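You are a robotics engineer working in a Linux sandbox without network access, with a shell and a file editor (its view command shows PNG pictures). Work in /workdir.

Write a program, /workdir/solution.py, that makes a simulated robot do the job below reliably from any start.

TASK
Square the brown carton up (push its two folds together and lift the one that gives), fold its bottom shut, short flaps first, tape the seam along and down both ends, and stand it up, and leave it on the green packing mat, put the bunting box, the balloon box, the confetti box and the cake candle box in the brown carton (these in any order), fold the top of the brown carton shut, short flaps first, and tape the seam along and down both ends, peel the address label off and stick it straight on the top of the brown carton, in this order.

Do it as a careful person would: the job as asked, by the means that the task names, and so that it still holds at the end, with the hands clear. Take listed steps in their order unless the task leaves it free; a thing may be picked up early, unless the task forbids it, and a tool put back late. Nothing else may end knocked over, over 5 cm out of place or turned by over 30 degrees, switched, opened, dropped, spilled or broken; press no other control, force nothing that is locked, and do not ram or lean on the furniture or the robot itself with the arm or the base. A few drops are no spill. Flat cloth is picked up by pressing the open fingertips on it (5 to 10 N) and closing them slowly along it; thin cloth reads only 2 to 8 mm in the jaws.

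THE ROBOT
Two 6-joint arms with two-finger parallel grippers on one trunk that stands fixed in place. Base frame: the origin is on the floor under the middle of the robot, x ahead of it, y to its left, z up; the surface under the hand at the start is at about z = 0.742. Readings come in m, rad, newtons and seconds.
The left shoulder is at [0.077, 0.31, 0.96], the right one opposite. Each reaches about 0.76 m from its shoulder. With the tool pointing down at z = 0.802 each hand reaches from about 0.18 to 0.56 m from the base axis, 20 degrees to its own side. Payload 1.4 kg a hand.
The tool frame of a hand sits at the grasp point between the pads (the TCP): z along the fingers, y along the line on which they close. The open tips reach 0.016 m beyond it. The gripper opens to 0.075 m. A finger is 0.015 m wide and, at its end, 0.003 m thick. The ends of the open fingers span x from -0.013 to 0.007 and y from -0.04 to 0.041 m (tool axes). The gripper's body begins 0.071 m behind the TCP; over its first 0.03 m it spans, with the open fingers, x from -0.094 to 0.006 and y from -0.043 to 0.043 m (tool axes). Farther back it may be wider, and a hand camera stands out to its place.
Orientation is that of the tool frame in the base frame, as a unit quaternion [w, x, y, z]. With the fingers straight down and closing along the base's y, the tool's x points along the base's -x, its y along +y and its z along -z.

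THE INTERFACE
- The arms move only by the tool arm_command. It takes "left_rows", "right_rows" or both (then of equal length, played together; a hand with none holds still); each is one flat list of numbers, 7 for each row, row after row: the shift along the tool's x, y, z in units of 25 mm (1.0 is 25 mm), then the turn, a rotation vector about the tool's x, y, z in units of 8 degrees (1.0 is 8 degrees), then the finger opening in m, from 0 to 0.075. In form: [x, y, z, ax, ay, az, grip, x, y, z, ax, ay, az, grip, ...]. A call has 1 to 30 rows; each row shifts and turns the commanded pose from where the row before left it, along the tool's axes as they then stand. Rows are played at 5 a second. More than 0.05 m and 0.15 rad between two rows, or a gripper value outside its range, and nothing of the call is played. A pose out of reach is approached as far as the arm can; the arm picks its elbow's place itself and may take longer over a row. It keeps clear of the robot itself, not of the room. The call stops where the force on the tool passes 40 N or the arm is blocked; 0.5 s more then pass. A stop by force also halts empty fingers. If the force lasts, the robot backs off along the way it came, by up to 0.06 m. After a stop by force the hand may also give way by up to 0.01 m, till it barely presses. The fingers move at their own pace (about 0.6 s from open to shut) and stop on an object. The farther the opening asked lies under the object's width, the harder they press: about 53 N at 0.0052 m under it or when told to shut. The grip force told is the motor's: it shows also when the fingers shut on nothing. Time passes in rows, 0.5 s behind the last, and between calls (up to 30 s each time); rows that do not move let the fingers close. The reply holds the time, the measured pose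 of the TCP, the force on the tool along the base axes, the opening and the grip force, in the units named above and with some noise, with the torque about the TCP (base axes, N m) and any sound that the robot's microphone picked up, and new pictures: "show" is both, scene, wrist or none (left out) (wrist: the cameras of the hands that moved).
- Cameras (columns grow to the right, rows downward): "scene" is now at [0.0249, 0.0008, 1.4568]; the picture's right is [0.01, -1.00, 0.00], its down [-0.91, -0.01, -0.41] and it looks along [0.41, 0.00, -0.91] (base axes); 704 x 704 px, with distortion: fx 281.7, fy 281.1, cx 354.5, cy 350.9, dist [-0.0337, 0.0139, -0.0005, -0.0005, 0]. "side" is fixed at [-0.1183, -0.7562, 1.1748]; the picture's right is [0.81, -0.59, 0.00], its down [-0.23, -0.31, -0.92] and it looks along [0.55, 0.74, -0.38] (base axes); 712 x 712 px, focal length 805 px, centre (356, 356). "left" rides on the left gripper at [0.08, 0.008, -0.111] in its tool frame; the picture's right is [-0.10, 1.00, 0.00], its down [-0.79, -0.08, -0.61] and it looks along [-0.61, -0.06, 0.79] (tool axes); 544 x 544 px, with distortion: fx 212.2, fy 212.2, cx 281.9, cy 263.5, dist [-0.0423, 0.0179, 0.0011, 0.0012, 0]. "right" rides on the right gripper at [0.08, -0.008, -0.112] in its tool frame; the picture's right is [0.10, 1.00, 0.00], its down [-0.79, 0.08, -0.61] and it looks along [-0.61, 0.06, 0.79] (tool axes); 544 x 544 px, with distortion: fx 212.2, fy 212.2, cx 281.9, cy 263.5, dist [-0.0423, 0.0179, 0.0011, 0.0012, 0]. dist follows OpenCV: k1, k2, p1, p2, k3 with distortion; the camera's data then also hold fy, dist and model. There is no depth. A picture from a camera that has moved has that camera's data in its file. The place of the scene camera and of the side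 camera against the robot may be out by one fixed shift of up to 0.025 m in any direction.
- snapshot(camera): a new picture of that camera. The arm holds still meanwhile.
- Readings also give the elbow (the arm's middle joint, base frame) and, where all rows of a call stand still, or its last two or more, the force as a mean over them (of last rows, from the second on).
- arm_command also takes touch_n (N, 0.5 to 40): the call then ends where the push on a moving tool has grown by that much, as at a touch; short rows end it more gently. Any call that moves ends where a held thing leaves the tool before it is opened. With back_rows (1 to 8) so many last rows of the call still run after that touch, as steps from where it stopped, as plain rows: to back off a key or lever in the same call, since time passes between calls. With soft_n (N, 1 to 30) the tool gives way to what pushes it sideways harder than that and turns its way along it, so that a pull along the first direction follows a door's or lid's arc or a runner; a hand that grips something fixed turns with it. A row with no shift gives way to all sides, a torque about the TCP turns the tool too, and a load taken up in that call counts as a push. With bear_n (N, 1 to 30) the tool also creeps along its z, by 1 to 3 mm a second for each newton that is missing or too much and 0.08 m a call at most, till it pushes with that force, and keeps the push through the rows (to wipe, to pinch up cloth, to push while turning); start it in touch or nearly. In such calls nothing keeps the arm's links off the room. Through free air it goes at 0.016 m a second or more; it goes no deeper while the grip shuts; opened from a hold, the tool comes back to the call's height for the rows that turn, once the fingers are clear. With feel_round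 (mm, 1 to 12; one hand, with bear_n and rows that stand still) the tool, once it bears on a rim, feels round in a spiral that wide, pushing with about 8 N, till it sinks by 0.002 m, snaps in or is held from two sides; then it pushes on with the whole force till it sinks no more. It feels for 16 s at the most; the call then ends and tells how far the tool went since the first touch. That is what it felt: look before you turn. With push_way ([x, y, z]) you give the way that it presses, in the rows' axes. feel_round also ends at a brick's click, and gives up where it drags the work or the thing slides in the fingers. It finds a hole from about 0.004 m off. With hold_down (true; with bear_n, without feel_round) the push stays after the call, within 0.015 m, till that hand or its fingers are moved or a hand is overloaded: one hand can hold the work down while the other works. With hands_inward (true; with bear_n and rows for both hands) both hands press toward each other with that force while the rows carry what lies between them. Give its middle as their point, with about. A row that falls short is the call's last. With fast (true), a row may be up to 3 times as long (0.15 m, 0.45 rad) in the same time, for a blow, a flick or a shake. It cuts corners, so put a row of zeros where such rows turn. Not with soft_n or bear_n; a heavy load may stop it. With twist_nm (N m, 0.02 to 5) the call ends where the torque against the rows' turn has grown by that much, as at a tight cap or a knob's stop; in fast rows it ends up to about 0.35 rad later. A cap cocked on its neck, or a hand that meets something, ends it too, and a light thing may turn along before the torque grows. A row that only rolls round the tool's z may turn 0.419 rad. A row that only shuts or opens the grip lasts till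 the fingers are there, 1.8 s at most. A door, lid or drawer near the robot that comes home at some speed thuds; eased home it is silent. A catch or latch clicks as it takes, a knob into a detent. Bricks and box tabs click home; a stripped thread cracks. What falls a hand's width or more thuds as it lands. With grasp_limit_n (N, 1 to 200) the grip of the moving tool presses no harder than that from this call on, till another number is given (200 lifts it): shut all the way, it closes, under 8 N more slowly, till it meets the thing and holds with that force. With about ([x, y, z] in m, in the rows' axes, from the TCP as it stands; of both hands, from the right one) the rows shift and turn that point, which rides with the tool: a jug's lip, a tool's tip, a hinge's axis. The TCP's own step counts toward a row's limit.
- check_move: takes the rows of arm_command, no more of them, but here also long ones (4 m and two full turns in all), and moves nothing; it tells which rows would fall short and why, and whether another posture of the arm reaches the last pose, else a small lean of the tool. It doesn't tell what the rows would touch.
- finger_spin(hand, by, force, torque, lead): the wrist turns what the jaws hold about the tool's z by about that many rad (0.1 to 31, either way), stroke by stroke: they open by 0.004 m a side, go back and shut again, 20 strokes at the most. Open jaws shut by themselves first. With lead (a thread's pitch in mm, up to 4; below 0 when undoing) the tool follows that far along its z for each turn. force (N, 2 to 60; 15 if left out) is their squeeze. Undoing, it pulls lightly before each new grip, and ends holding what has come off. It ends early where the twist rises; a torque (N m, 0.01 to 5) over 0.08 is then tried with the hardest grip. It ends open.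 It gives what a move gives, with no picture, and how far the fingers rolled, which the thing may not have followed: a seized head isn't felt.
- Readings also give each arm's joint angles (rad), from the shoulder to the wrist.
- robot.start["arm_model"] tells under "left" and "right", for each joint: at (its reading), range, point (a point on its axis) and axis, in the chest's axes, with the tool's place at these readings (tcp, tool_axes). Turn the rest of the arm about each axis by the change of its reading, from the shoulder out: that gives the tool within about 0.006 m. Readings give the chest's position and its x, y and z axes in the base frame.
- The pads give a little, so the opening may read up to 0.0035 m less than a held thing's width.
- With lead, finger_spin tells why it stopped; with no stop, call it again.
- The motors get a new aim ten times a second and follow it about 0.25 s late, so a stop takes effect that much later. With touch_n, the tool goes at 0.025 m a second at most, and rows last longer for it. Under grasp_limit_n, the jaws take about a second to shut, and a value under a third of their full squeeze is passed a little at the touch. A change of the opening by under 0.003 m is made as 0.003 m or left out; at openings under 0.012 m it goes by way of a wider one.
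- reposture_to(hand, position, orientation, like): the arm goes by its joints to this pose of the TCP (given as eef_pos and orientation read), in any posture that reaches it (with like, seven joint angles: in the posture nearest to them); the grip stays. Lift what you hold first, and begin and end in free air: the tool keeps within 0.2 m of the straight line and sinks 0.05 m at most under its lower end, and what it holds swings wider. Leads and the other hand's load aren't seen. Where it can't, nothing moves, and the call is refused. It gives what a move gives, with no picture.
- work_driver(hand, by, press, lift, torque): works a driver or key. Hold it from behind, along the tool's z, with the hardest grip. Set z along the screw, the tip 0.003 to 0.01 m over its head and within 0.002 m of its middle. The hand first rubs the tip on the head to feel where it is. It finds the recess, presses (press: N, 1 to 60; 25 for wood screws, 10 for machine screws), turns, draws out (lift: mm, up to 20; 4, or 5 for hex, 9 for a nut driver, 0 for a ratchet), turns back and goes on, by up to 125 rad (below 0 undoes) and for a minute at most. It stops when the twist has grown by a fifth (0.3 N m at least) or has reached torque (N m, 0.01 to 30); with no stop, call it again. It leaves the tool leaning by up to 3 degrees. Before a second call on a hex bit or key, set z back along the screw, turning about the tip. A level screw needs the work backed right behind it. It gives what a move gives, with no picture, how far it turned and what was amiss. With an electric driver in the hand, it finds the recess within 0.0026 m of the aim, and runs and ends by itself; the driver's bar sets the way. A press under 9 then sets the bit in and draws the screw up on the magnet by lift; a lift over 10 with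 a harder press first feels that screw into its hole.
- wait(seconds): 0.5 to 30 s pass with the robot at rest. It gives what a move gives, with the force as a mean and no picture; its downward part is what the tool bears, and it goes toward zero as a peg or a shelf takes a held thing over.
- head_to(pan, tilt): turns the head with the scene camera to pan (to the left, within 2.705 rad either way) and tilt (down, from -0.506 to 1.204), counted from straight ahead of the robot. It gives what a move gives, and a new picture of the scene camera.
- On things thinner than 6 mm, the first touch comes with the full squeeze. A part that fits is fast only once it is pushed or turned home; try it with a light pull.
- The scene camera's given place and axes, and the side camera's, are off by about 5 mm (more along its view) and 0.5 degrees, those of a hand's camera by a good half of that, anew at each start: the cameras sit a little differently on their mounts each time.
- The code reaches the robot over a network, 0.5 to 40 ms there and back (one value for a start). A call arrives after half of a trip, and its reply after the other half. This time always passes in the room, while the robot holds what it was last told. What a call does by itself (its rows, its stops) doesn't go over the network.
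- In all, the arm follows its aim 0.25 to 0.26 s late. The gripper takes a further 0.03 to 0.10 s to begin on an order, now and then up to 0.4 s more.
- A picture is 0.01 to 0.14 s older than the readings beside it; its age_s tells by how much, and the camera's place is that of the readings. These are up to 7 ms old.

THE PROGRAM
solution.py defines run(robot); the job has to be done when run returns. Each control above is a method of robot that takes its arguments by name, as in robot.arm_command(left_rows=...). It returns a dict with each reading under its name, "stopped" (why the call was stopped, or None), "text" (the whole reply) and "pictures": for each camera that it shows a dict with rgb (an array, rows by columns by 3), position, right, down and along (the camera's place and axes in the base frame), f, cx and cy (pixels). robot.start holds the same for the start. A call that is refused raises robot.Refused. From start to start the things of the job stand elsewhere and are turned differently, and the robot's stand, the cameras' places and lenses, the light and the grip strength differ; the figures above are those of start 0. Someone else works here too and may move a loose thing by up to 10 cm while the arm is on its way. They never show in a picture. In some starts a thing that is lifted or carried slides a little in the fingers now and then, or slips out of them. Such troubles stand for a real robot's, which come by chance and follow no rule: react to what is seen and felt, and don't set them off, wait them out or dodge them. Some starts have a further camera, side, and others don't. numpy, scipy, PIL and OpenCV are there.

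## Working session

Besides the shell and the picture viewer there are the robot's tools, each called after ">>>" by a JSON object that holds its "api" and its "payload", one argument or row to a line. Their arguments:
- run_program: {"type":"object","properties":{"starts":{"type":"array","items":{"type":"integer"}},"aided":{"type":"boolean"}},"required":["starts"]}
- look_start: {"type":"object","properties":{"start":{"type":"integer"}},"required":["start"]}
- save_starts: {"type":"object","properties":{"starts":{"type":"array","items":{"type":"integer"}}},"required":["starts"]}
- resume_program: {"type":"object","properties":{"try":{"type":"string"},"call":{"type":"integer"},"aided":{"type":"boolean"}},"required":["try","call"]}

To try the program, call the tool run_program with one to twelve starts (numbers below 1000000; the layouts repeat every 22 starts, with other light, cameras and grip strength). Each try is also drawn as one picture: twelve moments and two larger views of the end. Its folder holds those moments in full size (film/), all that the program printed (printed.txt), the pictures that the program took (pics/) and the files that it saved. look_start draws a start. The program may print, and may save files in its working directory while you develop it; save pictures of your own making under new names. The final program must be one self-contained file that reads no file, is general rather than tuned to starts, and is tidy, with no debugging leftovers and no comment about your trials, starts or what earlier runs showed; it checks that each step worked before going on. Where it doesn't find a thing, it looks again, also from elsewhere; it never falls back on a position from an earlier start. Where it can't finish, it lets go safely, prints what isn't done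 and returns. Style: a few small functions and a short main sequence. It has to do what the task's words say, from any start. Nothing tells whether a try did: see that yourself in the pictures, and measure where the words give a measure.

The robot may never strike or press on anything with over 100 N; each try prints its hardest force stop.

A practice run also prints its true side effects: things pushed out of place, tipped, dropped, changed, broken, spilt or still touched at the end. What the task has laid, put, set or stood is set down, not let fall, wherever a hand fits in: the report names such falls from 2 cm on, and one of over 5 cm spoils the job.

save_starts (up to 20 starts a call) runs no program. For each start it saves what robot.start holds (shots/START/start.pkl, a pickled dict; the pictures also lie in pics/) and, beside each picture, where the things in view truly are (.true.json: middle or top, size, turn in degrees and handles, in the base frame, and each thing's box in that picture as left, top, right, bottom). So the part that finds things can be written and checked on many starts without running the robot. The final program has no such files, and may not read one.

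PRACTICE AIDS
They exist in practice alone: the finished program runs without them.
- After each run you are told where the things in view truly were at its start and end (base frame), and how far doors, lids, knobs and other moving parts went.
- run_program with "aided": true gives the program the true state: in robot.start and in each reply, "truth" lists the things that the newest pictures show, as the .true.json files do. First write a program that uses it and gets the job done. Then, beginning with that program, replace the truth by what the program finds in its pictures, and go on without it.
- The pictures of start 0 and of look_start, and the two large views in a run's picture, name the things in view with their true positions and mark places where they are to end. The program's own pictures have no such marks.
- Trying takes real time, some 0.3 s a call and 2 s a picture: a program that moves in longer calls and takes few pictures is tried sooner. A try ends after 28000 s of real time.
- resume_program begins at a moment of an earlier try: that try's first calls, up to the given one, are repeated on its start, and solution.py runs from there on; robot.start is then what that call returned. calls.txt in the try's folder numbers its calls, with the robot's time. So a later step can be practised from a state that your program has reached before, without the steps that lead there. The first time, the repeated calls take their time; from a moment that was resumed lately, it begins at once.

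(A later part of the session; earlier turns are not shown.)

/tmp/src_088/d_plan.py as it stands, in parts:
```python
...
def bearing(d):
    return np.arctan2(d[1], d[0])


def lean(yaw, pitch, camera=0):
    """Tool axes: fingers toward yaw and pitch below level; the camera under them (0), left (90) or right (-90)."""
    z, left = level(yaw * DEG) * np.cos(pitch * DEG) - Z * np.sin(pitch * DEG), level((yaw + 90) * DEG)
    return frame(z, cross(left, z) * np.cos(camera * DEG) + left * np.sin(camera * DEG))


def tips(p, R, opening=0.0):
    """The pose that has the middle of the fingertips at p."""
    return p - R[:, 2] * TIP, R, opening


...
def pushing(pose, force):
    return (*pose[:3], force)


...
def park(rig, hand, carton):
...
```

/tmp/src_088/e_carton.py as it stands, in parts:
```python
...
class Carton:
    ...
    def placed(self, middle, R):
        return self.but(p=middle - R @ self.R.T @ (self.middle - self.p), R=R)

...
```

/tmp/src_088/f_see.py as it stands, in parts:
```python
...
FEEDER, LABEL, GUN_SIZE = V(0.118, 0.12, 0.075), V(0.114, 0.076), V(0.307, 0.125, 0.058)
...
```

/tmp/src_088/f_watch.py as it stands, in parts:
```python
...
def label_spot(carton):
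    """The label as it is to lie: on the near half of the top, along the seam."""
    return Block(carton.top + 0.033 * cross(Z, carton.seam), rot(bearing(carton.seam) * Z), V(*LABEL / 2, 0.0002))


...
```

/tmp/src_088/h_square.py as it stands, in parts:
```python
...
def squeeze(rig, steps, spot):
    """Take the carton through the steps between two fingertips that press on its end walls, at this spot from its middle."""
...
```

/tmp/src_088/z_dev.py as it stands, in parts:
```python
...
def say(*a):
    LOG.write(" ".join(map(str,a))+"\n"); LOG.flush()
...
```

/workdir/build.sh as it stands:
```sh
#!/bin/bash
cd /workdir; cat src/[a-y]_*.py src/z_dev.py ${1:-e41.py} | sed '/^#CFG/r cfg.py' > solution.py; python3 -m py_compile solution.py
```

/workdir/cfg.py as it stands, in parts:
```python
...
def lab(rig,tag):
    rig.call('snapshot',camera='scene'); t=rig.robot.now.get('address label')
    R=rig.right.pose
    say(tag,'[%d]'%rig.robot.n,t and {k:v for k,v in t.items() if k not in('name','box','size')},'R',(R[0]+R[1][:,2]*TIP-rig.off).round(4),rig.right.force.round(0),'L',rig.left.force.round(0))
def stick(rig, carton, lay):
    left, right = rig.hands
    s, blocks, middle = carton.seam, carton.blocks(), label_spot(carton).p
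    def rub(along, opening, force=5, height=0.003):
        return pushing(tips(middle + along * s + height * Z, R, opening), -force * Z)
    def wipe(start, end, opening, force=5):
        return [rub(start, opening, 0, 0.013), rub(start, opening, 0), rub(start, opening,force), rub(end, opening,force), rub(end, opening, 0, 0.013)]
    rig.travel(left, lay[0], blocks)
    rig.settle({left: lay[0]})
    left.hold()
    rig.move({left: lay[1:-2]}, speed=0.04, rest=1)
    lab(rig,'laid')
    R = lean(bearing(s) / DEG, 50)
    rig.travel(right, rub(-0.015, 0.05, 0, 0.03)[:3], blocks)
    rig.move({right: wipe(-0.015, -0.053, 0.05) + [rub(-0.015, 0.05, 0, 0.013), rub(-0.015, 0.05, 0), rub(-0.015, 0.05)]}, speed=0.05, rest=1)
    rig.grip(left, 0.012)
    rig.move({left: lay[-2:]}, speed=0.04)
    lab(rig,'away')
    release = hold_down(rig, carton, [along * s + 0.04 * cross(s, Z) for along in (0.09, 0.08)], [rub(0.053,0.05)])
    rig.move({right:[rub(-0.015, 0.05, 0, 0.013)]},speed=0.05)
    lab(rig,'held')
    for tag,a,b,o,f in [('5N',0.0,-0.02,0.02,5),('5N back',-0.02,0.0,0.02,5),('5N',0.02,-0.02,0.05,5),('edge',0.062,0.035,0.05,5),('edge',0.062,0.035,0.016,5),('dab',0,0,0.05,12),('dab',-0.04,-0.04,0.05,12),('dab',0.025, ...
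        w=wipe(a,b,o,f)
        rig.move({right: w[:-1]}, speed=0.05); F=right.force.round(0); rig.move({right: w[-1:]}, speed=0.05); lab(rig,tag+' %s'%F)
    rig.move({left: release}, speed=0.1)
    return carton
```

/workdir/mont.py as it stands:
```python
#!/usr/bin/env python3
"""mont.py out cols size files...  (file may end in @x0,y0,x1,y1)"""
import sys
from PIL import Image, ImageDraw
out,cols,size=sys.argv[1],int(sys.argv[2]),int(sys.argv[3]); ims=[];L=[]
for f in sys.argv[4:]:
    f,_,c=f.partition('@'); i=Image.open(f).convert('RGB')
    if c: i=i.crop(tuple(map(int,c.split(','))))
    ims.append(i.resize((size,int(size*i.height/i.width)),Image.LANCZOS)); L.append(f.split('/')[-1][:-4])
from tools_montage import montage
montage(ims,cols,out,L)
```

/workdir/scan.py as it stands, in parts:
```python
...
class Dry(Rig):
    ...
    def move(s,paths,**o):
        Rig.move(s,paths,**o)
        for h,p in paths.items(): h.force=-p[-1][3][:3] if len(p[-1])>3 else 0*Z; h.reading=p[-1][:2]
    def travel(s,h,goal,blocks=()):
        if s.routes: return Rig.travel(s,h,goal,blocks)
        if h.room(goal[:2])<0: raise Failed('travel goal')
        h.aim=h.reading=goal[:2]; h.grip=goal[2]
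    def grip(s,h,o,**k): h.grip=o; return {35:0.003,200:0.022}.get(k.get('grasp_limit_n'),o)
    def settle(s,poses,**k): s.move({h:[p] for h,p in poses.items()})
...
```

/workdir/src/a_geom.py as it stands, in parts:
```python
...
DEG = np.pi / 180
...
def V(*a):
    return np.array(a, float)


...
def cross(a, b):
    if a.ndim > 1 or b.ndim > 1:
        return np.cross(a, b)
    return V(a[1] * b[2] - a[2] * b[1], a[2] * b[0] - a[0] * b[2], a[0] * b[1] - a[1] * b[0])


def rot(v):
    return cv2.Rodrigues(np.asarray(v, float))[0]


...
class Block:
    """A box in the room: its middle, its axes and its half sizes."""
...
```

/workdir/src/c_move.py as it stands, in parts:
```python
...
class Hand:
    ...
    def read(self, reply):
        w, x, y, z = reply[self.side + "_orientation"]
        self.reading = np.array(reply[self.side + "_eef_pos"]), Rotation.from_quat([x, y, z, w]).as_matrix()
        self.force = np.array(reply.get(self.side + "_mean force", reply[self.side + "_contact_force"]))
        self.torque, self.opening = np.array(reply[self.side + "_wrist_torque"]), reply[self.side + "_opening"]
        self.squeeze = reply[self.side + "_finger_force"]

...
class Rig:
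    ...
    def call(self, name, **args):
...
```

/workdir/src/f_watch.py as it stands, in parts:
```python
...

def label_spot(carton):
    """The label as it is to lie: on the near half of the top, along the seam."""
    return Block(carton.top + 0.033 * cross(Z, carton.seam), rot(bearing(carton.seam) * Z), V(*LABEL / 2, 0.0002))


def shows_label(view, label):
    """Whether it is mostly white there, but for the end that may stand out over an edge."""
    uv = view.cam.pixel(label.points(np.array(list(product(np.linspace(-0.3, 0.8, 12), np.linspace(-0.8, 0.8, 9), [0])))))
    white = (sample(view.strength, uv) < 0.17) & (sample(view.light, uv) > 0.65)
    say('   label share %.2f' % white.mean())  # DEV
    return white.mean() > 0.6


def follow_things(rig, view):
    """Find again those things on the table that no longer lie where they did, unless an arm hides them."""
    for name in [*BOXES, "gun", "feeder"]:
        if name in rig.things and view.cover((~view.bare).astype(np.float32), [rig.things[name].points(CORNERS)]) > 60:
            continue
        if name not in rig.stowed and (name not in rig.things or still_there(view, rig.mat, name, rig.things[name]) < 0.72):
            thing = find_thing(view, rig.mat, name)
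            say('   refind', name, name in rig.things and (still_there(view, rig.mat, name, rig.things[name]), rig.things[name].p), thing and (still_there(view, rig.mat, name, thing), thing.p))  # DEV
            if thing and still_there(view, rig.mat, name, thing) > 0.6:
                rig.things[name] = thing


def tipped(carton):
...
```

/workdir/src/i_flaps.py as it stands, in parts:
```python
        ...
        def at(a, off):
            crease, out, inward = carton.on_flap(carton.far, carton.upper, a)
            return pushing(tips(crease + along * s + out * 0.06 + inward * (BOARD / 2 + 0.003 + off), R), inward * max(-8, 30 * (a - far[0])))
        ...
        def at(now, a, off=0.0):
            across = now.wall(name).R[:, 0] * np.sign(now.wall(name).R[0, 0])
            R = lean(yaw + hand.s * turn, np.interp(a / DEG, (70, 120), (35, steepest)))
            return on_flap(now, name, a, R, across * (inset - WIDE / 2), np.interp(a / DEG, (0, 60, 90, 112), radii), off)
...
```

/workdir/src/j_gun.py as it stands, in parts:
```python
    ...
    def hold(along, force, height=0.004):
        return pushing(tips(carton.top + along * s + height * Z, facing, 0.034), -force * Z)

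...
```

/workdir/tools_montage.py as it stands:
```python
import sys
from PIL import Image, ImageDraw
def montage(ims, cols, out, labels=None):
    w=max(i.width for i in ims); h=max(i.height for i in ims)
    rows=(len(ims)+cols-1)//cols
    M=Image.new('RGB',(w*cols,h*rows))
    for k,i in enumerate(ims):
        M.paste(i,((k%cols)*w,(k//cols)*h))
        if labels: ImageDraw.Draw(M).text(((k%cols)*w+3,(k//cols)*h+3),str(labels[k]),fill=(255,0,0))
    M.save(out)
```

```bash
cd /workdir && ls runs | tail -2; cat runs/$(ls runs | tail -1)/log.txt | cut -c1-330
```

```text
093_start24
094_start24
resume /workdir/runs/090_start24/cp_38.pkl
== cp 38 call 639
   label share 0.00
   label share 1.00
> put_label
   label 0.020 [30. 16.] [-0.533  0.846  0.   ]  | J6@9 0.024
[648] peeled L [0.643 0.297 0.965] [ 0. -1.  0.] R [ 0.2   -0.501  0.988] [ 0. -0.  0.] C [0.541, -0.029, 0.794] y-75.0 t90 bT=90 fB=90 fT=90 lT=90 lwall=87
laid [654] {'centre': [0.437, -0.067, 0.847], 'yaw': -165.0, 'tilt': 0, 'foot_top_z': [0.846, 0.847]} R [ 0.205 -0.499  0.972] [ 0.  1. -1.] L [ 0. -1.  1.]
away [659] {'centre': [0.437, -0.067, 0.847], 'yaw': -165.0, 'tilt': 0, 'foot_top_z': [0.846, 0.847]} R [ 0.439 -0.075  0.85 ] [ 1. -1. 11.] L [-0. -1. -1.]
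   choose left 0.004 [ 0.579 -0.579 -0.574] [-0.406  0.406 -0.819] other@1 0.004
held [663] {'centre': [0.437, -0.067, 0.847], 'yaw': -165.0, 'tilt': 0, 'foot_top_z': [0.846, 0.847]} R [ 0.44  -0.074  0.857] [-1. -1. -1.] L [ 1.  0. 21.]
5N [-0.  2.  6.] [666] {'centre': [0.438, -0.069, 0.847], 'yaw': -165.0, 'tilt': 0, 'foot_top_z': [0.846, 0.847]} R [ 0.441 -0.077  0.86 ] [ 3.  0. -0.] L [-1. -1. 22.]
5N back [  2. -10.  18.] [669] {'centre': [0.438, -0.069, 0.847], 'yaw': -165.0, 'tilt': 0, 'foot_top_z': [0.846, 0.847]} R [ 0.436 -0.062  0.857] [-1. -1.  0.] L [-1. -0. 22.]
5N [-3.  2.  4.] [672] {'centre': [0.439, -0.074, 0.847], 'yaw': -165.0, 'tilt': 0, 'foot_top_z': [0.846, 0.847]} R [ 0.44  -0.078  0.857] [0. 0. 0.] L [-0. -0. 20.]
edge [1. 2. 8.] [675] {'centre': [0.441, -0.082, 0.847], 'yaw': -166.0, 'tilt': 0, 'foot_top_z': [0.846, 0.847]} R [ 0.425 -0.025  0.857] [ 0. -0. -0.] L [-0.  1. 20.]
edge [-1.  4.  5.] [678] {'centre': [0.441, -0.082, 0.847], 'yaw': -166.0, 'tilt': 0, 'foot_top_z': [0.846, 0.847]} R [ 0.426 -0.024  0.858] [ 2.  0. -0.] L [ 0.  1. 20.]
dab [ 1. -3. 20.] [681] {'centre': [0.441, -0.082, 0.847], 'yaw': -166.0, 'tilt': 0, 'foot_top_z': [0.846, 0.847]} R [ 0.436 -0.06   0.858] [-0. -0. -1.] L [-0.  1. 20.]
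dab [-2. -2. 18.] [684] {'centre': [0.441, -0.082, 0.847], 'yaw': -166.0, 'tilt': 0, 'foot_top_z': [0.846, 0.847]} R [ 0.446 -0.097  0.857] [-1.  0.  0.] L [ 0.  0. 19.]
dab [ 0. -2. 17.] [687] {'centre': [0.441, -0.082, 0.847], 'yaw': -166.0, 'tilt': 0, 'foot_top_z': [0.846, 0.847]} R [ 0.429 -0.035  0.857] [-1. -1.  0.] L [-1.  1. 19.]
edge [1. 2. 6.] [690] {'centre': [0.444, -0.097, 0.847], 'yaw': -166.0, 'tilt': 0, 'foot_top_z': [0.846, 0.847]} R [ 0.43  -0.039  0.857] [ 0.  0. -0.] L [ 0.  1. 20.]
long [-2.  2.  4.] [693] {'centre': [0.449, -0.113, 0.847], 'yaw': -166.0, 'tilt': 0, 'foot_top_z': [0.846, 0.847]} R [ 0.449 -0.107  0.857] [ 0.  1. -1.] L [ 0.  0. 21.]
long [-2.  2.  5.] [696] {'centre': [0.462, -0.164, 0.846], 'yaw': -165.0, 'tilt': 16, 'foot_top_z': [0.83, 0.863]} R [ 0.448 -0.106  0.856] [2. 0. 0.] L [-0.  0. 20.]
edge [-2.  4.  4.] [699] {'centre': [0.464, -0.17, 0.789], 'yaw': -162.0, 'tilt': 81, 'foot_top_z': [0.733, 0.846]} R [ 0.434 -0.058  0.855] [-2. -1. -1.] L [ 1.  1. 21.]
edge [-0.  6.  9.] [702] {'centre': [0.463, -0.17, 0.789], 'yaw': -162.0, 'tilt': 82, 'foot_top_z': [0.732, 0.845]} R [ 0.436 -0.058  0.858] [-1.  0.  1.] L [-0. -0. 21.]
[707] C [0.541, -0.029, 0.794] y-75.0 t90
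     guess d [ 1 -1  0] yaw -0.1 skew 0.0 flaps [] | fit d [ 1 -1  0] yaw -0.0 skew 0.0 flaps [] misfit 0.003
== cp 39 call 707
enough
```

```bash
cd /workdir && python3 - <<'E'
s=open('cfg.py').read()
a=s.index("    for tag,a,b,o,f in")
s=s[:a]+'''    def at():
        return (V(*rig.robot.truth['address label']['centre'])+rig.off-middle)@s
    def go(tag,a,b,o,f,rest=0):
        k=at()+0.005; w=wipe(a+k,b+k,o,f)
        rig.move({right: w[:3]}, speed=0.05, rest=rest)
        rig.move({right: w[3:-1]}, speed=0.05, rest=rest); F=right.force.round(0); rig.move({right: w[-1:]}, speed=0.05); lab(rig,'%s %s'%(tag,F)); say('      moved %.1f mm'%((at()-k+0.005)*1000))
    def test(): go('EDGE',0.064,0.038,0.05,5)
    go('tail dab',0.05,0.05,0.05,5,2)
    go('long',0.05,-0.055,0.05,5,2)
    go('long',0.05,-0.055,0.016,5,2)
    test()
    for o in (0.066,0.033,0.0): go('hard',0.05,-0.055,o,14,2)
    test()
    for o in (0.066,0.033,0.0): go('fwd',-0.045,0.055,o,2,2)
    test()
    rig.call('snapshot',camera='right')
    rig.move({left: release}, speed=0.1)
    return carton
'''
open('cfg.py','w').write(s)
E
./build.sh
```

```text
(no output)
```

>>> {"api": "resume_program", "payload": {
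  "try": "090_start24",
  "call": 639,
  "aided": true
}}

```text
start 24: the program ran to its end; ended at 1526 s after 68 calls; force stops 1, the hardest at 42 N; side effects: none; picture: runs/095_start24/film.png
truly, at the start (base frame, m): brown carton middle [0.521, 0.045, 0.744], turned -110.0 degrees; green packing mat top [0.485, 0.0, 0.742], turned -90.0 degrees; bunting box middle [0.385, 0.276, 0.755], turned -79.0 degrees; brown carton inside top [0.48, 0.061, 0.82], turned -110.0 degrees; balloon box middle [0.341, -0.3, 0.758], turned 180.0 degrees; confetti box middle [0.34, -0.44, 0.757], turned 169.0 degrees; cake candle box middle [0.539, 0.306, 0.751], turned 71.0 degrees; address label middle [0.678, 0.318, 0.816], turned -56.0 degrees; brown carton left bottom flap middle [0.452, 0.103, 0.75], turned to 0.0 degrees (shut 90.0, open 0.0); brown carton front bottom flap middle [0.438, 0.076, 0.744], turned to 0.0 degrees (shut 90.0, open 0.0); brown carton back bottom flap middle [0.386, -0.064, 0.753], turned to 0.0 degrees (shut 90.0, open 0.0); brown carton right bottom flap middle [0.379, -0.094, 0.746], turned to -0.0 degrees (shut 90.0, open 0.0); brown carton left wall middle [0.532, 0.073, 0.75], turned to 2.0 degrees (shut 90.0, open 0.0); brown carton back wall middle [0.469, -0.095, 0.753], turned to 178.0 degrees (shut 90.0, open 0.0); brown carton left top flap middle [0.612, 0.044, 0.75], turned to 0.0 degrees (shut 90.0, open 0.0); brown carton front top flap middle [0.605, 0.014, 0.744], turned to 0.0 degrees (shut 90.0, open 0.0)
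truly, at the end (base frame, m): brown carton middle [0.539, -0.028, 0.794], turned -76.0 degrees; address label middle [0.456, -0.146, 0.847], turned -157.0 degrees; red tape gun middle [0.49, -0.426, 0.769], turned -85.0 degrees
truly, parts that move: brown carton left bottom flap turns from 90 (shut) to 0 (open) degrees: 0 at the start, 0 to 0 on the way, 0 at the end; brown carton front bottom flap turns from 90 (shut) to 0 (open) degrees: 0 at the start, 0 to 90 on the way, 90 at the end; brown carton back bottom flap turns from 90 (shut) to 0 (open) degrees: 0 at the start, 0 to 90 on the way, 90 at the end; brown carton right bottom flap turns from 90 (shut) to 0 (open) degrees: -0 at the start, -0 to -0 on the way, -0 at the end; brown carton left wall turns from 90 (shut) to 0 (open) degrees: 2 at the start, 2 to 87.4 on the way, 87.4 at the end; brown carton back wall turns from 90 (shut) to 0 (open) degrees: 178 at the start, 92.6 to 178 on the way, 92.6 at the end; brown carton left top flap turns from 90 (shut) to 0 (open) degrees: 0 at the start, 0 to 90 on the way, 90 at the end; brown carton front top flap turns from 90 (shut) to 0 (open) degrees: 0 at the start, 0 to 90.3 on the way, 90.3 at the end
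```

```bash
cd /workdir && ls runs | tail -1; cat runs/$(ls runs | tail -1)/log.txt | cut -c1-330
```

```text
095_start24
resume /workdir/runs/090_start24/cp_38.pkl
== cp 38 call 639
   label share 0.00
   label share 1.00
> put_label
   label 0.020 [30. 16.] [-0.533  0.846  0.   ]  | J6@9 0.024
[650] peeled L [0.643 0.299 0.962] [-0. -0. -1.] R [ 0.2   -0.501  0.988] [-1. -0.  0.] C [0.541, -0.029, 0.794] y-75.0 t90 bT=90 fB=90 fT=90 lT=90 lwall=87
laid [654] {'centre': [0.436, -0.07, 0.847], 'yaw': -165.0, 'tilt': 1, 'foot_top_z': [0.846, 0.848]} R [ 0.206 -0.499  0.972] [-1. -0. -0.] L [-2.  1.  2.]
away [659] {'centre': [0.436, -0.07, 0.847], 'yaw': -165.0, 'tilt': 0, 'foot_top_z': [0.846, 0.847]} R [ 0.44  -0.076  0.85 ] [ 0. -1.  7.] L [ 2. -1. -1.]
   choose left 0.004 [ 0.579 -0.579 -0.574] [-0.406  0.406 -0.819] other@1 0.004
held [663] {'centre': [0.436, -0.07, 0.847], 'yaw': -165.0, 'tilt': 0, 'foot_top_z': [0.846, 0.847]} R [ 0.439 -0.074  0.856] [ 1.  1. -1.] L [-0.  0. 20.]
tail dab [-1. -3. 10.] [667] {'centre': [0.436, -0.07, 0.847], 'yaw': -165.0, 'tilt': 0, 'foot_top_z': [0.846, 0.847]} R [ 0.425 -0.016  0.857] [-1.  0. -1.] L [-0.  1. 20.]
      moved 0.0 mm
long [-2.  2.  4.] [671] {'centre': [0.442, -0.09, 0.847], 'yaw': -166.0, 'tilt': 0, 'foot_top_z': [0.846, 0.847]} R [ 0.45  -0.117  0.857] [-0. -1.  0.] L [ 0.  0. 21.]
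      moved -20.9 mm
long [-2.  3.  4.] [675] {'centre': [0.445, -0.099, 0.847], 'yaw': -165.0, 'tilt': 0, 'foot_top_z': [0.846, 0.847]} R [ 0.456 -0.135  0.859] [ 1. -1. -0.] L [-0. -1. 21.]
      moved -9.5 mm
EDGE [-1.  2.  5.] [679] {'centre': [0.445, -0.099, 0.847], 'yaw': -165.0, 'tilt': 0, 'foot_top_z': [0.846, 0.847]} R [ 0.433 -0.055  0.858] [ 1.  0. -0.] L [-1. -1. 21.]
      moved 0.0 mm
hard [-2.  6. 10.] [683] {'centre': [0.449, -0.115, 0.847], 'yaw': -166.0, 'tilt': 0, 'foot_top_z': [0.846, 0.847]} R [ 0.457 -0.144  0.858] [ 2. -0. -1.] L [ 0.  0. 22.]
      moved -16.5 mm
hard [-2.  7. 11.] [687] {'centre': [0.451, -0.123, 0.847], 'yaw': -166.0, 'tilt': 0, 'foot_top_z': [0.846, 0.847]} R [ 0.462 -0.161  0.858] [ 1.  1. -0.] L [ 1.  0. 20.]
      moved -8.2 mm
hard [-2.  6. 10.] [691] {'centre': [0.453, -0.132, 0.847], 'yaw': -165.0, 'tilt': 0, 'foot_top_z': [0.846, 0.848]} R [ 0.465 -0.171  0.857] [ 2.  0. -1.] L [ 0.  0. 21.]
      moved -9.2 mm
EDGE [-1.  2.  4.] [695] {'centre': [0.457, -0.145, 0.847], 'yaw': -165.0, 'tilt': 0, 'foot_top_z': [0.846, 0.847]} R [ 0.441 -0.087  0.855] [ 0.  0. -0.] L [ 1. -1. 20.]
      moved -13.6 mm
   [697] stop: stopped in row 11 (right hand): the force on the tool passed its limit at 42 N (the readings are from after the stop); the commanded pose is now the m
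PRINT a move was stopped: looking again
!! trouble a move was stopped ['label', 'g', 'put_label', 'stick', 'go', 'move', 'move', 'play', 'play']
[707] C [0.539, -0.028, 0.794] y-76.0 t90
     guess d [ 3 -3  0] yaw 0.5 skew 0.0 flaps [] | fit d [1 0 0] yaw 0.0 skew 0.0 flaps [] misfit 0.056
== cp 39 call 707
enough
```

```bash
cd /workdir && python3 - <<'E'
s=open('cfg.py').read()
a=s.index("def stick(")
s=s[:a]+'''def label_spot(carton):
    return Block(carton.top + 0.09 * cross(Z, carton.seam), rot(bearing(carton.seam) * Z), V(*LABEL / 2, 0.0002))
def stick(rig, carton, lay):
    left, right = rig.hands
    s, blocks, middle = carton.seam, carton.blocks(), carton.top + 0.063 * cross(Z, carton.seam)
    def rub(along, opening, force=5, height=0.003):
        return pushing(tips(middle + along * s + height * Z, R, opening), -force * Z)
    rig.travel(left, lay[0], blocks)
    rig.settle({left: lay[0]})
    left.hold()
    rig.move({left: lay[1:-2]}, speed=0.04, rest=1)
    lab(rig,'laid')
    R = lean(bearing(s) / DEG, 50)
    rig.travel(right, rub(-0.015, 0.0, 0, 0.03)[:3], blocks)
    rig.move({right: [rub(-0.015, 0, 0, 0.013), rub(-0.015, 0, 0), rub(-0.015, 0)]}, speed=0.05, rest=1)
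    lab(rig,'pressed')
    rig.grip(left, 0.012)
    rig.move({left: lay[-2:]}, speed=0.04)
    lab(rig,'away'); rig.call('snapshot',camera='side'); rig.call('snapshot',camera='left')
    rig.move({right:[rub(-0.015, 0, 0, 0.03)]},speed=0.05)
    lab(rig,'lifted'); rig.call('snapshot',camera='side'); rig.call('snapshot',camera='left')
    rig.call('wait',seconds=5)
    lab(rig,'waited'); rig.call('snapshot',camera='side'); rig.call('snapshot',camera='left')
    return carton
'''
open('cfg.py','w').write(s)
E
./build.sh
```

```text
(no output)
```

>>> {"api": "resume_program", "payload": {
  "try": "090_start24",
  "call": 639,
  "aided": true
}}

```text
start 24: the program ran to its end; ended at 1450 s after 37 calls; force stops 0; side effects: none; picture: runs/096_start24/film.png
truly, at the start (base frame, m): brown carton middle [0.521, 0.045, 0.744], turned -110.0 degrees; green packing mat top [0.485, 0.0, 0.742], turned -90.0 degrees; bunting box middle [0.385, 0.276, 0.755], turned -79.0 degrees; brown carton inside top [0.48, 0.061, 0.82], turned -110.0 degrees; balloon box middle [0.341, -0.3, 0.758], turned 180.0 degrees; confetti box middle [0.34, -0.44, 0.757], turned 169.0 degrees; cake candle box middle [0.539, 0.306, 0.751], turned 71.0 degrees; address label middle [0.678, 0.318, 0.816], turned -56.0 degrees; brown carton left bottom flap middle [0.452, 0.103, 0.75], turned to 0.0 degrees (shut 90.0, open 0.0); brown carton front bottom flap middle [0.438, 0.076, 0.744], turned to 0.0 degrees (shut 90.0, open 0.0); brown carton back bottom flap middle [0.386, -0.064, 0.753], turned to 0.0 degrees (shut 90.0, open 0.0); brown carton right bottom flap middle [0.379, -0.094, 0.746], turned to -0.0 degrees (shut 90.0, open 0.0); brown carton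 left wall middle [0.532, 0.073, 0.75], turned to 2.0 degrees (shut 90.0, open 0.0); brown carton back wall middle [0.469, -0.095, 0.753], turned to 178.0 degrees (shut 90.0, open 0.0); brown carton left top flap middle [0.612, 0.044, 0.75], turned to 0.0 degrees (shut 90.0, open 0.0); brown carton front top flap middle [0.605, 0.014, 0.744], turned to 0.0 degrees (shut 90.0, open 0.0)
truly, at the end (base frame, m): brown carton middle [0.541, -0.029, 0.794], turned -75.0 degrees; address label middle [0.389, -0.088, 0.779], turned -164.0 degrees; red tape gun middle [0.49, -0.426, 0.769], turned -85.0 degrees
truly, parts that move: brown carton left bottom flap turns from 90 (shut) to 0 (open) degrees: 0 at the start, 0 to 0 on the way, 0 at the end; brown carton front bottom flap turns from 90 (shut) to 0 (open) degrees: 0 at the start, 0 to 90 on the way, 90 at the end; brown carton back bottom flap turns from 90 (shut) to 0 (open) degrees: 0 at the start, 0 to 90 on the way, 90 at the end; brown carton right bottom flap turns from 90 (shut) to 0 (open) degrees: -0 at the start, -0 to -0 on the way, -0 at the end; brown carton left wall turns from 90 (shut) to 0 (open) degrees: 2 at the start, 2 to 87.4 on the way, 87.4 at the end; brown carton back wall turns from 90 (shut) to 0 (open) degrees: 178 at the start, 92.6 to 178 on the way, 92.6 at the end; brown carton left top flap turns from 90 (shut) to 0 (open) degrees: 0 at the start, 0 to 90 on the way, 90 at the end; brown carton front top flap turns from 90 (shut) to 0 (open) degrees: 0 at the start, 0 to 90.3 on the way, 90.3 at the end
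```

```bash
cd /workdir && ls runs | tail -1; cat runs/$(ls runs | tail -1)/log.txt | cut -c1-330; ls runs/$(ls runs | tail -1)/pics | grep png | tr '\n' ' '
```

```text
096_start24
resume /workdir/runs/090_start24/cp_38.pkl
== cp 38 call 639
   label share 0.00
   label share 1.00
> put_label
   label 0.020 [30. 25.] [-0.533  0.846  0.   ]  | J6@9 0.021
[650] peeled L [0.643 0.299 0.962] [-0. -0. -1.] R [ 0.2   -0.501  0.988] [-1. -0.  0.] C [0.541, -0.029, 0.794] y-75.0 t90 bT=90 fB=90 fT=90 lT=90 lwall=87
laid [656] {'centre': [0.381, -0.083, 0.846], 'yaw': -165.0, 'tilt': 2, 'foot_top_z': [0.843, 0.849]} R [ 0.205 -0.499  0.972] [ 0. -1.  0.] L [-1.  1.  1.]
pressed [659] {'centre': [0.381, -0.084, 0.847], 'yaw': -165.0, 'tilt': 1, 'foot_top_z': [0.846, 0.848]} R [ 0.409 -0.083  0.85 ] [ 0. -2. 13.] L [-1.  0.  1.]
away [662] {'centre': [0.383, -0.083, 0.84], 'yaw': -165.0, 'tilt': 33, 'foot_top_z': [0.819, 0.861]} R [ 0.409 -0.083  0.85 ] [ 2. -2. 11.] L [-0.  0. -2.]
lifted [666] {'centre': [0.389, -0.088, 0.779], 'yaw': -164.0, 'tilt': 79, 'foot_top_z': [0.742, 0.817]} R [ 0.412 -0.083  0.872] [ 1. -1. -1.] L [-1. -1. -1.]
waited [670] {'centre': [0.389, -0.088, 0.779], 'yaw': -164.0, 'tilt': 79, 'foot_top_z': [0.742, 0.817]} R [ 0.412 -0.083  0.873] [ 0. -0. -0.] L [ 0. -1. -1.]
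[676] C [0.541, -0.029, 0.794] y-75.0 t90
     guess d [ 1 -1  0] yaw 0.0 skew 0.0 flaps [] | fit d [ 1 -2  0] yaw -0.0 skew 0.0 flaps [] misfit 0.003
== cp 39 call 676
enough
700_scene.png 701_scene.png 710_side.png 711_scene.png 717_scene.png 720_scene.png 723_scene.png 724_side.png 725_left.png 727_scene.png 728_side.png 729_left.png 731_scene.png 732_side.png 733_left.png 736_scene.png 737_side.png 
```

```bash
cd /workdir && P=runs/096_start24/pics; ./mont.py /tmp/m.png 3 560 $P/720_scene.png@280,270,480,470 $P/723_scene.png@280,270,480,470 $P/727_scene.png@280,270,480,470 $P/725_left.png $P/724_side.png@256,256,556,556 $P/729_left.png
```

```text
(no output)
```

View /tmp/m.png

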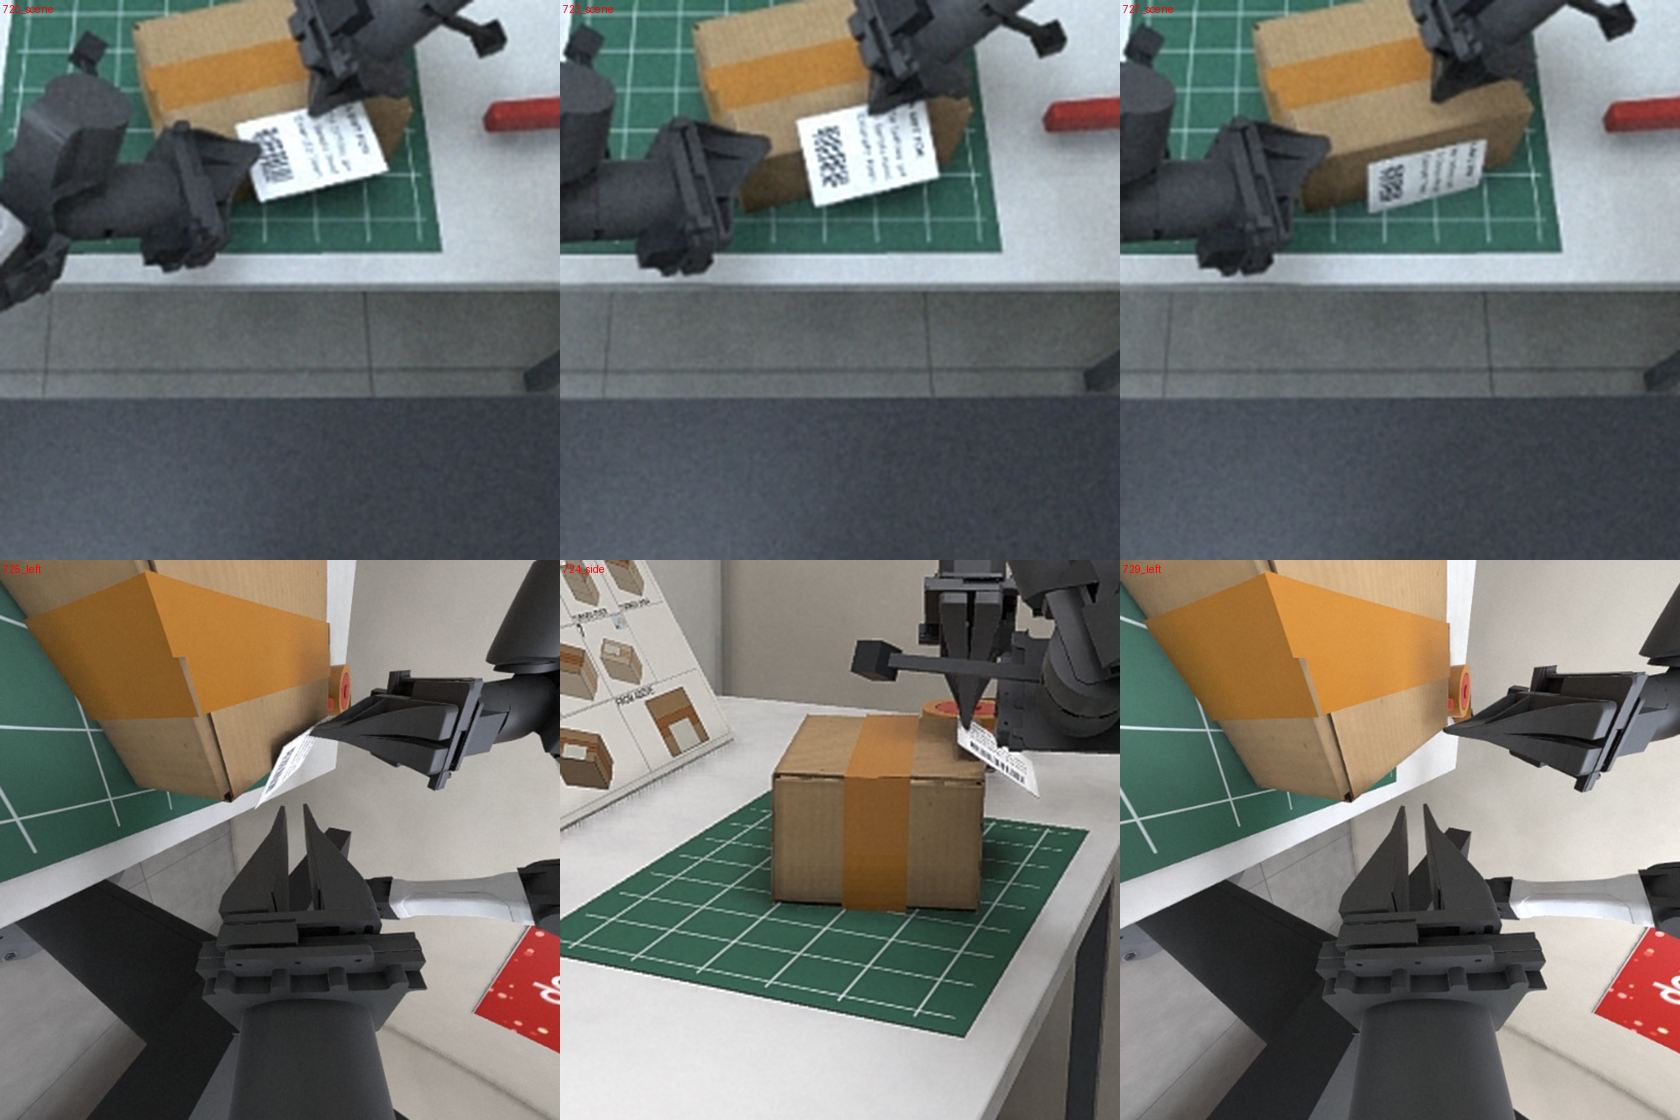

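```bash
cd /workdir && cat src/h_square.py | sed -n 1,145p | grep -n "def " ; grep -n "def lay_over" -B32 -A14 src/*.py | cut -d- -f3- | cut -c1-170 | head -90
```

```text
5:def raise_flap(rig, carton):
10:    def lift(R):
15:    def plan(hand, holder):
43:def shift(rig, carton, goal):
53:def upend(rig, carton, goal):
63:def fold_walls(rig, carton, angle):
72:    def on_wall(a, R, off=0.0):
76:    def arc(R):
98:def squeeze(rig, steps, spot):
102:    def pressing(hand, share, turn, pitch):
111:    def along(first, last, **options):
132:def carry(rig, carton, goal):
137:def lay_over(rig, carton, goal):
            inward = -hand.s * step.seam
            p = step.middle + step.R @ carton.R.T @ spot - inward * (LONG / 2 + BOARD + 0.002)
            z = lean(bearing(inward) / DEG + np.clip(hand.s * turn + share * (90 - bearing(step.seam) / DEG), -45, 45), pitch)[:, 2]
            way.append(pushing(tips(p, frame(z, hand.s * unit(cross(z, inward)) - 0.5 * inward)), 13 * inward + 0.5 * Z))
        return [(way[0][0] - 0.03 * unit(way[0][3]), *way[0][1:3]), *way, (way[-1][0] - 0.03 * unit(way[-1][3]), *way[-1][1:3])]

    def along(first, last, **options):
        rig.move({hand: path[first:last] for hand, path in paths.items()}, speed=0.05, **options)
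        if max(hand.force @ unit(path[last - 1][3]) for hand, path in paths.items()) > -5:
            raise Failed("the carton isn't between the hands")

    paths = {hand: choose(hand, [pressing(hand, *way) for way in product((0, 0.5, 1), (22, 28, 16), (25, 32, 45))], things) for hand in rig.hands}
    for hand in rig.hands:
        rig.travel(hand, paths[hand][0], carton.blocks())
    rig.settle({hand: path[0] for hand, path in paths.items()}, within=0.002)
    confirm(rig, carton)
    rig.move({hand: [path[1][:3]] for hand, path in paths.items()}, speed=0.05)
    along(1, 2, rest=1)
    tell(rig, 'squeezed')  # DEV
    along(2, 3, rest=3)
    tell(rig, 'hanging')  # DEV
    along(3, len(steps) + 1, rest=1)
    tell(rig, 'down')  # DEV
    rig.move({hand: [path[-2][:3], path[-1]] for hand, path in paths.items()}, speed=0.05)
    return steps[-1]


def carry(rig, carton, goal):
    """Move the shut carton to stand like goal."""
    return squeeze(rig, turning(carton, goal, 0, carton.middle[2] + 0.003), 0.015 * Z)


src/h_square.py:137:def lay_over(rig, carton, goal):
    """Lay the carton, which stands on its open flaps, on its far wall like goal.

    Held near its upper near edge, it hangs aslant, and comes down on that wall."""
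    edge = goal.flap(goal.facing(-Z), TOP)
    edge = edge.p + edge.R[:, 1] * FLAP / 2
    steps = [goal.placed(edge + rot(-a * goal.seam) @ (goal.middle - edge) + lift * Z, rot(-a * goal.seam) @ goal.R)
             for a, lift in zip(V(40, 40, 30, 20, 10, 0) * DEG, (0.015, 0, 0, 0, 0, 0))]
    return squeeze(rig, [carton, *steps], 0.048 * cross(Z, carton.seam) + 0.027 * Z)
```

```bash
cd /workdir && python3 - <<'E'
s=open('cfg.py').read()
a=s.index("def label_spot(")
s=s[:a]+'''_tell=tell
def tell(rig,tag='',*a,**k):
    if tag=='down':
        lab(rig,'tilted'); _tell(rig,tag); rig.call('wait',seconds=3); lab(rig,'tilted'); raise KeyboardInterrupt
    return _tell(rig,tag,*a,**k)
def stick(rig, carton, lay):
    left, right = rig.hands
    s, blocks, middle = carton.seam, carton.blocks(), label_spot(carton).p
    def rub(along, opening, force=5, height=0.003):
        return pushing(tips(middle + along * s + height * Z, R, opening), -force * Z)
    def wipe(start, end, opening, force=5):
        return [rub(start, opening, 0, 0.013), rub(start, opening, 0), rub(start, opening,force), rub(end, opening,force), rub(end, opening, 0, 0.013)]
    rig.travel(left, lay[0], blocks)
    rig.settle({left: lay[0]})
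    left.hold()
    rig.move({left: lay[1:-2]}, speed=0.04, rest=1)
    lab(rig,'laid')
    R = lean(bearing(s) / DEG, 50)
    rig.travel(right, rub(-0.015, 0.05, 0, 0.03)[:3], blocks)
    rig.move({right: wipe(-0.015, -0.053, 0.05) + [rub(-0.015, 0.05, 0, 0.013), rub(-0.015, 0.05, 0), rub(-0.015, 0.05)]}, speed=0.05, rest=1)
    rig.grip(left, 0.012)
    rig.move({left: lay[-2:]}, speed=0.04)
    lab(rig,'away')
    rig.move({right:[rub(-0.015, 0.05, 0, 0.013)]},speed=0.05)
    #VARIANT
    for a,o in ((0,0.0),(0.035,0.05),(-0.045,0.05)):
        rig.move({right: wipe(a,a,o,12)[:3]},speed=0.05,rest=10); rig.move({right: wipe(a,a,o)[-1:]},speed=0.05); lab(rig,'dab')
    #END
    for h in rig.hands: park(rig,h,carton)
    up=lambda z: carton.placed(carton.middle+z*Z+0.4*z*cross(s,Z),carton.R)
    squeeze(rig,[carton,up(0.01),up(0.05),up(0.1)],0.055*cross(Z,s)-0.01*Z)
    return carton
'''
open('cfg.py','w').write(s)
E
./build.sh
```

```text
(no output)
```

>>> {"api": "resume_program", "payload": {
  "try": "090_start24",
  "call": 639,
  "aided": true
}}

```text
start 24: the program ran to its end; ended at 1480 s after 50 calls; force stops 0; side effects: post carton right is still touched; post carton left is still touched; picture: runs/097_start24/film.png
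truly, at the start (base frame, m): brown carton middle [0.521, 0.045, 0.744], turned -110.0 degrees; green packing mat top [0.485, 0.0, 0.742], turned -90.0 degrees; bunting box middle [0.385, 0.276, 0.755], turned -79.0 degrees; brown carton inside top [0.48, 0.061, 0.82], turned -110.0 degrees; balloon box middle [0.341, -0.3, 0.758], turned 180.0 degrees; confetti box middle [0.34, -0.44, 0.757], turned 169.0 degrees; cake candle box middle [0.539, 0.306, 0.751], turned 71.0 degrees; address label middle [0.678, 0.318, 0.816], turned -56.0 degrees; brown carton left bottom flap middle [0.452, 0.103, 0.75], turned to 0.0 degrees (shut 90.0, open 0.0); brown carton front bottom flap middle [0.438, 0.076, 0.744], turned to 0.0 degrees (shut 90.0, open 0.0); brown carton back bottom flap middle [0.386, -0.064, 0.753], turned to 0.0 degrees (shut 90.0, open 0.0); brown carton right bottom flap middle [0.379, -0.094, 0.746], turned to -0.0 degrees (shut 90.0, open 0.0); brown carton left wall middle [0.532, 0.073, 0.75], turned to 2.0 degrees (shut 90.0, open 0.0); brown carton back wall middle [0.469, -0.095, 0.753], turned to 178.0 degrees (shut 90.0, open 0.0); brown carton left top flap middle [0.612, 0.044, 0.75], turned to 0.0 degrees (shut 90.0, open 0.0); brown carton front top flap middle [0.605, 0.014, 0.744], turned to 0.0 degrees (shut 90.0, open 0.0)
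truly, at the end (base frame, m): brown carton middle [0.485, -0.042, 0.762], turned -77.0 degrees; brown carton inside top [0.428, -0.055, 0.828], turned -77.0 degrees; address label middle [0.517, -0.047, 0.88], turned -162.0 degrees; brown carton left wall middle [0.448, 0.055, 0.838], turned to 87.4 degrees (shut 90.0, open 0.0); brown carton right wall middle [0.495, -0.153, 0.836], turned to 87.4 degrees (shut 90.0, open 0.0); brown carton left bottom flap middle [0.412, 0.008, 0.827], turned to 89.7 degrees (shut 90.0, open 0.0); brown carton right bottom flap middle [0.442, -0.126, 0.829], turned to 89.7 degrees (shut 90.0, open 0.0); brown carton left top flap middle [0.502, 0.028, 0.845], turned to 89.9 degrees (shut 90.0, open 0.0); brown carton back wall middle [0.458, -0.056, 0.912], turned to 92.6 degrees (shut 90.0, open 0.0); brown carton back bottom flap middle [0.417, -0.065, 0.865], turned to 90.0 degrees (shut 90.0, open 0.0); brown carton back top flap middle [0.514, -0.043, 0.884], turned to 90.3 degrees (shut 90.0, open 0.0); brown carton front bottom flap middle [0.429, -0.055, 0.789], turned to 90.0 degrees (shut 90.0, open 0.0); brown carton front top flap middle [0.526, -0.033, 0.809], turned to 90.2 degrees (shut 90.0, open 0.0); red tape gun middle [0.49, -0.426, 0.769], turned -85.0 degrees; leaflet middle [0.864, -0.197, 0.873], turned -89.0 degrees; label feeder middle [0.699, 0.333, 0.777], turned -56.0 degrees
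truly, parts that move: brown carton left bottom flap turns from 90 (shut) to 0 (open) degrees: 0 at the start, 0 to 89.7 on the way, 89.7 at the end; brown carton front bottom flap turns from 90 (shut) to 0 (open) degrees: 0 at the start, 0 to 90 on the way, 90 at the end; brown carton back bottom flap turns from 90 (shut) to 0 (open) degrees: 0 at the start, 0 to 90 on the way, 90 at the end; brown carton right bottom flap turns from 90 (shut) to 0 (open) degrees: -0 at the start, -0 to 89.7 on the way, 89.7 at the end; brown carton left wall turns from 90 (shut) to 0 (open) degrees: 2 at the start, 2 to 87.4 on the way, 87.4 at the end; brown carton back wall turns from 90 (shut) to 0 (open) degrees: 178 at the start, 92.6 to 178 on the way, 92.6 at the end; brown carton left top flap turns from 90 (shut) to 0 (open) degrees: 0 at the start, 0 to 90 on the way, 89.9 at the end; brown carton front top flap turns from 90 (shut) to 0 (open) degrees: 0 at the start, 0 to 90.3 on the way, 90.2 at the end
```

```bash
cd /workdir && ls runs | tail -1; cat runs/$(ls runs | tail -1)/log.txt | cut -c1-330; ls runs/$(ls runs | tail -1)/pics | grep png | tr '\n' ' '
```

```text
097_start24
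resume /workdir/runs/090_start24/cp_38.pkl
== cp 38 call 639
   label share 0.00
   label share 1.00
> put_label
   label 0.020 [30. 16.] [-0.533  0.846  0.   ]  | J6@9 0.024
[650] peeled L [0.644 0.299 0.963] [-0. -0. -1.] R [ 0.2   -0.501  0.988] [-0. -0. -1.] C [0.541, -0.029, 0.794] y-75.0 t90 bT=90 fB=90 fT=90 lT=90 lwall=87
laid [654] {'centre': [0.436, -0.069, 0.847], 'yaw': -165.0, 'tilt': 1, 'foot_top_z': [0.846, 0.848]} R [ 0.206 -0.499  0.972] [ 0. -0.  0.] L [ 1. -0.  2.]
away [659] {'centre': [0.436, -0.069, 0.847], 'yaw': -165.0, 'tilt': 0, 'foot_top_z': [0.846, 0.847]} R [ 0.44  -0.075  0.85 ] [-1. -2.  9.] L [ 0. -0.  0.]
dab [663] {'centre': [0.436, -0.068, 0.847], 'yaw': -165.0, 'tilt': 0, 'foot_top_z': [0.846, 0.847]} R [ 0.436 -0.061  0.857] [-0.  0. -0.] L [-0.  0. -1.]
dab [666] {'centre': [0.436, -0.068, 0.847], 'yaw': -165.0, 'tilt': 0, 'foot_top_z': [0.846, 0.847]} R [ 0.428 -0.026  0.858] [-1.  0. -1.] L [ 0. -0. -1.]
dab [669] {'centre': [0.436, -0.068, 0.847], 'yaw': -165.0, 'tilt': 0, 'foot_top_z': [0.846, 0.847]} R [ 0.447 -0.104  0.859] [-2. -0. -0.] L [-0. -0. -0.]
   confirm 0.006
[680] squeezed L [0.374 0.047 0.798] [-5. 14. -0.] R [ 0.432 -0.182  0.795] [  2. -13.  -1.] C [0.541, -0.029, 0.794] y-75.0 t90 bB=90 bT=90 fB=90 fT=90 lT=90 lwall=87 rT=90 rwall=87
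[683] hanging L [0.378 0.047 0.807] [-3. 12. -2.] R [ 0.435 -0.182  0.804] [  3. -11.  -1.] C [0.545, -0.029, 0.795] y-75.0 t86 bB=90 bT=90 fB=90 fT=90 lT=90 lwall=87 rT=90 rwall=87
tilted [685] {'centre': [0.517, -0.047, 0.894], 'yaw': -165.0, 'tilt': 67, 'foot_top_z': [0.858, 0.93]} R [ 0.473 -0.159  0.884] [  2. -10.  -2.] L [-3. 11. -3.]
[687] down L [0.416 0.058 0.896] [-3. 11. -3.] R [ 0.466 -0.171  0.895] [  2. -10.  -2.] C [0.505, -0.038, 0.768] y-77.0 t20 bB=90 bT=90 fB=90 fT=90 lB=90 lT=90 lwall=87 rT=90 rwall=87
tilted [689] {'centre': [0.517, -0.047, 0.88], 'yaw': -162.0, 'tilt': 79, 'foot_top_z': [0.842, 0.919]} R [ 0.473 -0.159  0.884] [  2. -12.  -2.] L [-2. 11. -2.]
enough
700_scene.png 701_scene.png 710_side.png 711_scene.png 715_scene.png 720_scene.png 724_scene.png 727_scene.png 730_scene.png 737_scene.png 740_side.png 741_scene.png 743_side.png 744_scene.png 746_scene.png 747_side.png 748_scene.png 750_scene.png 
```

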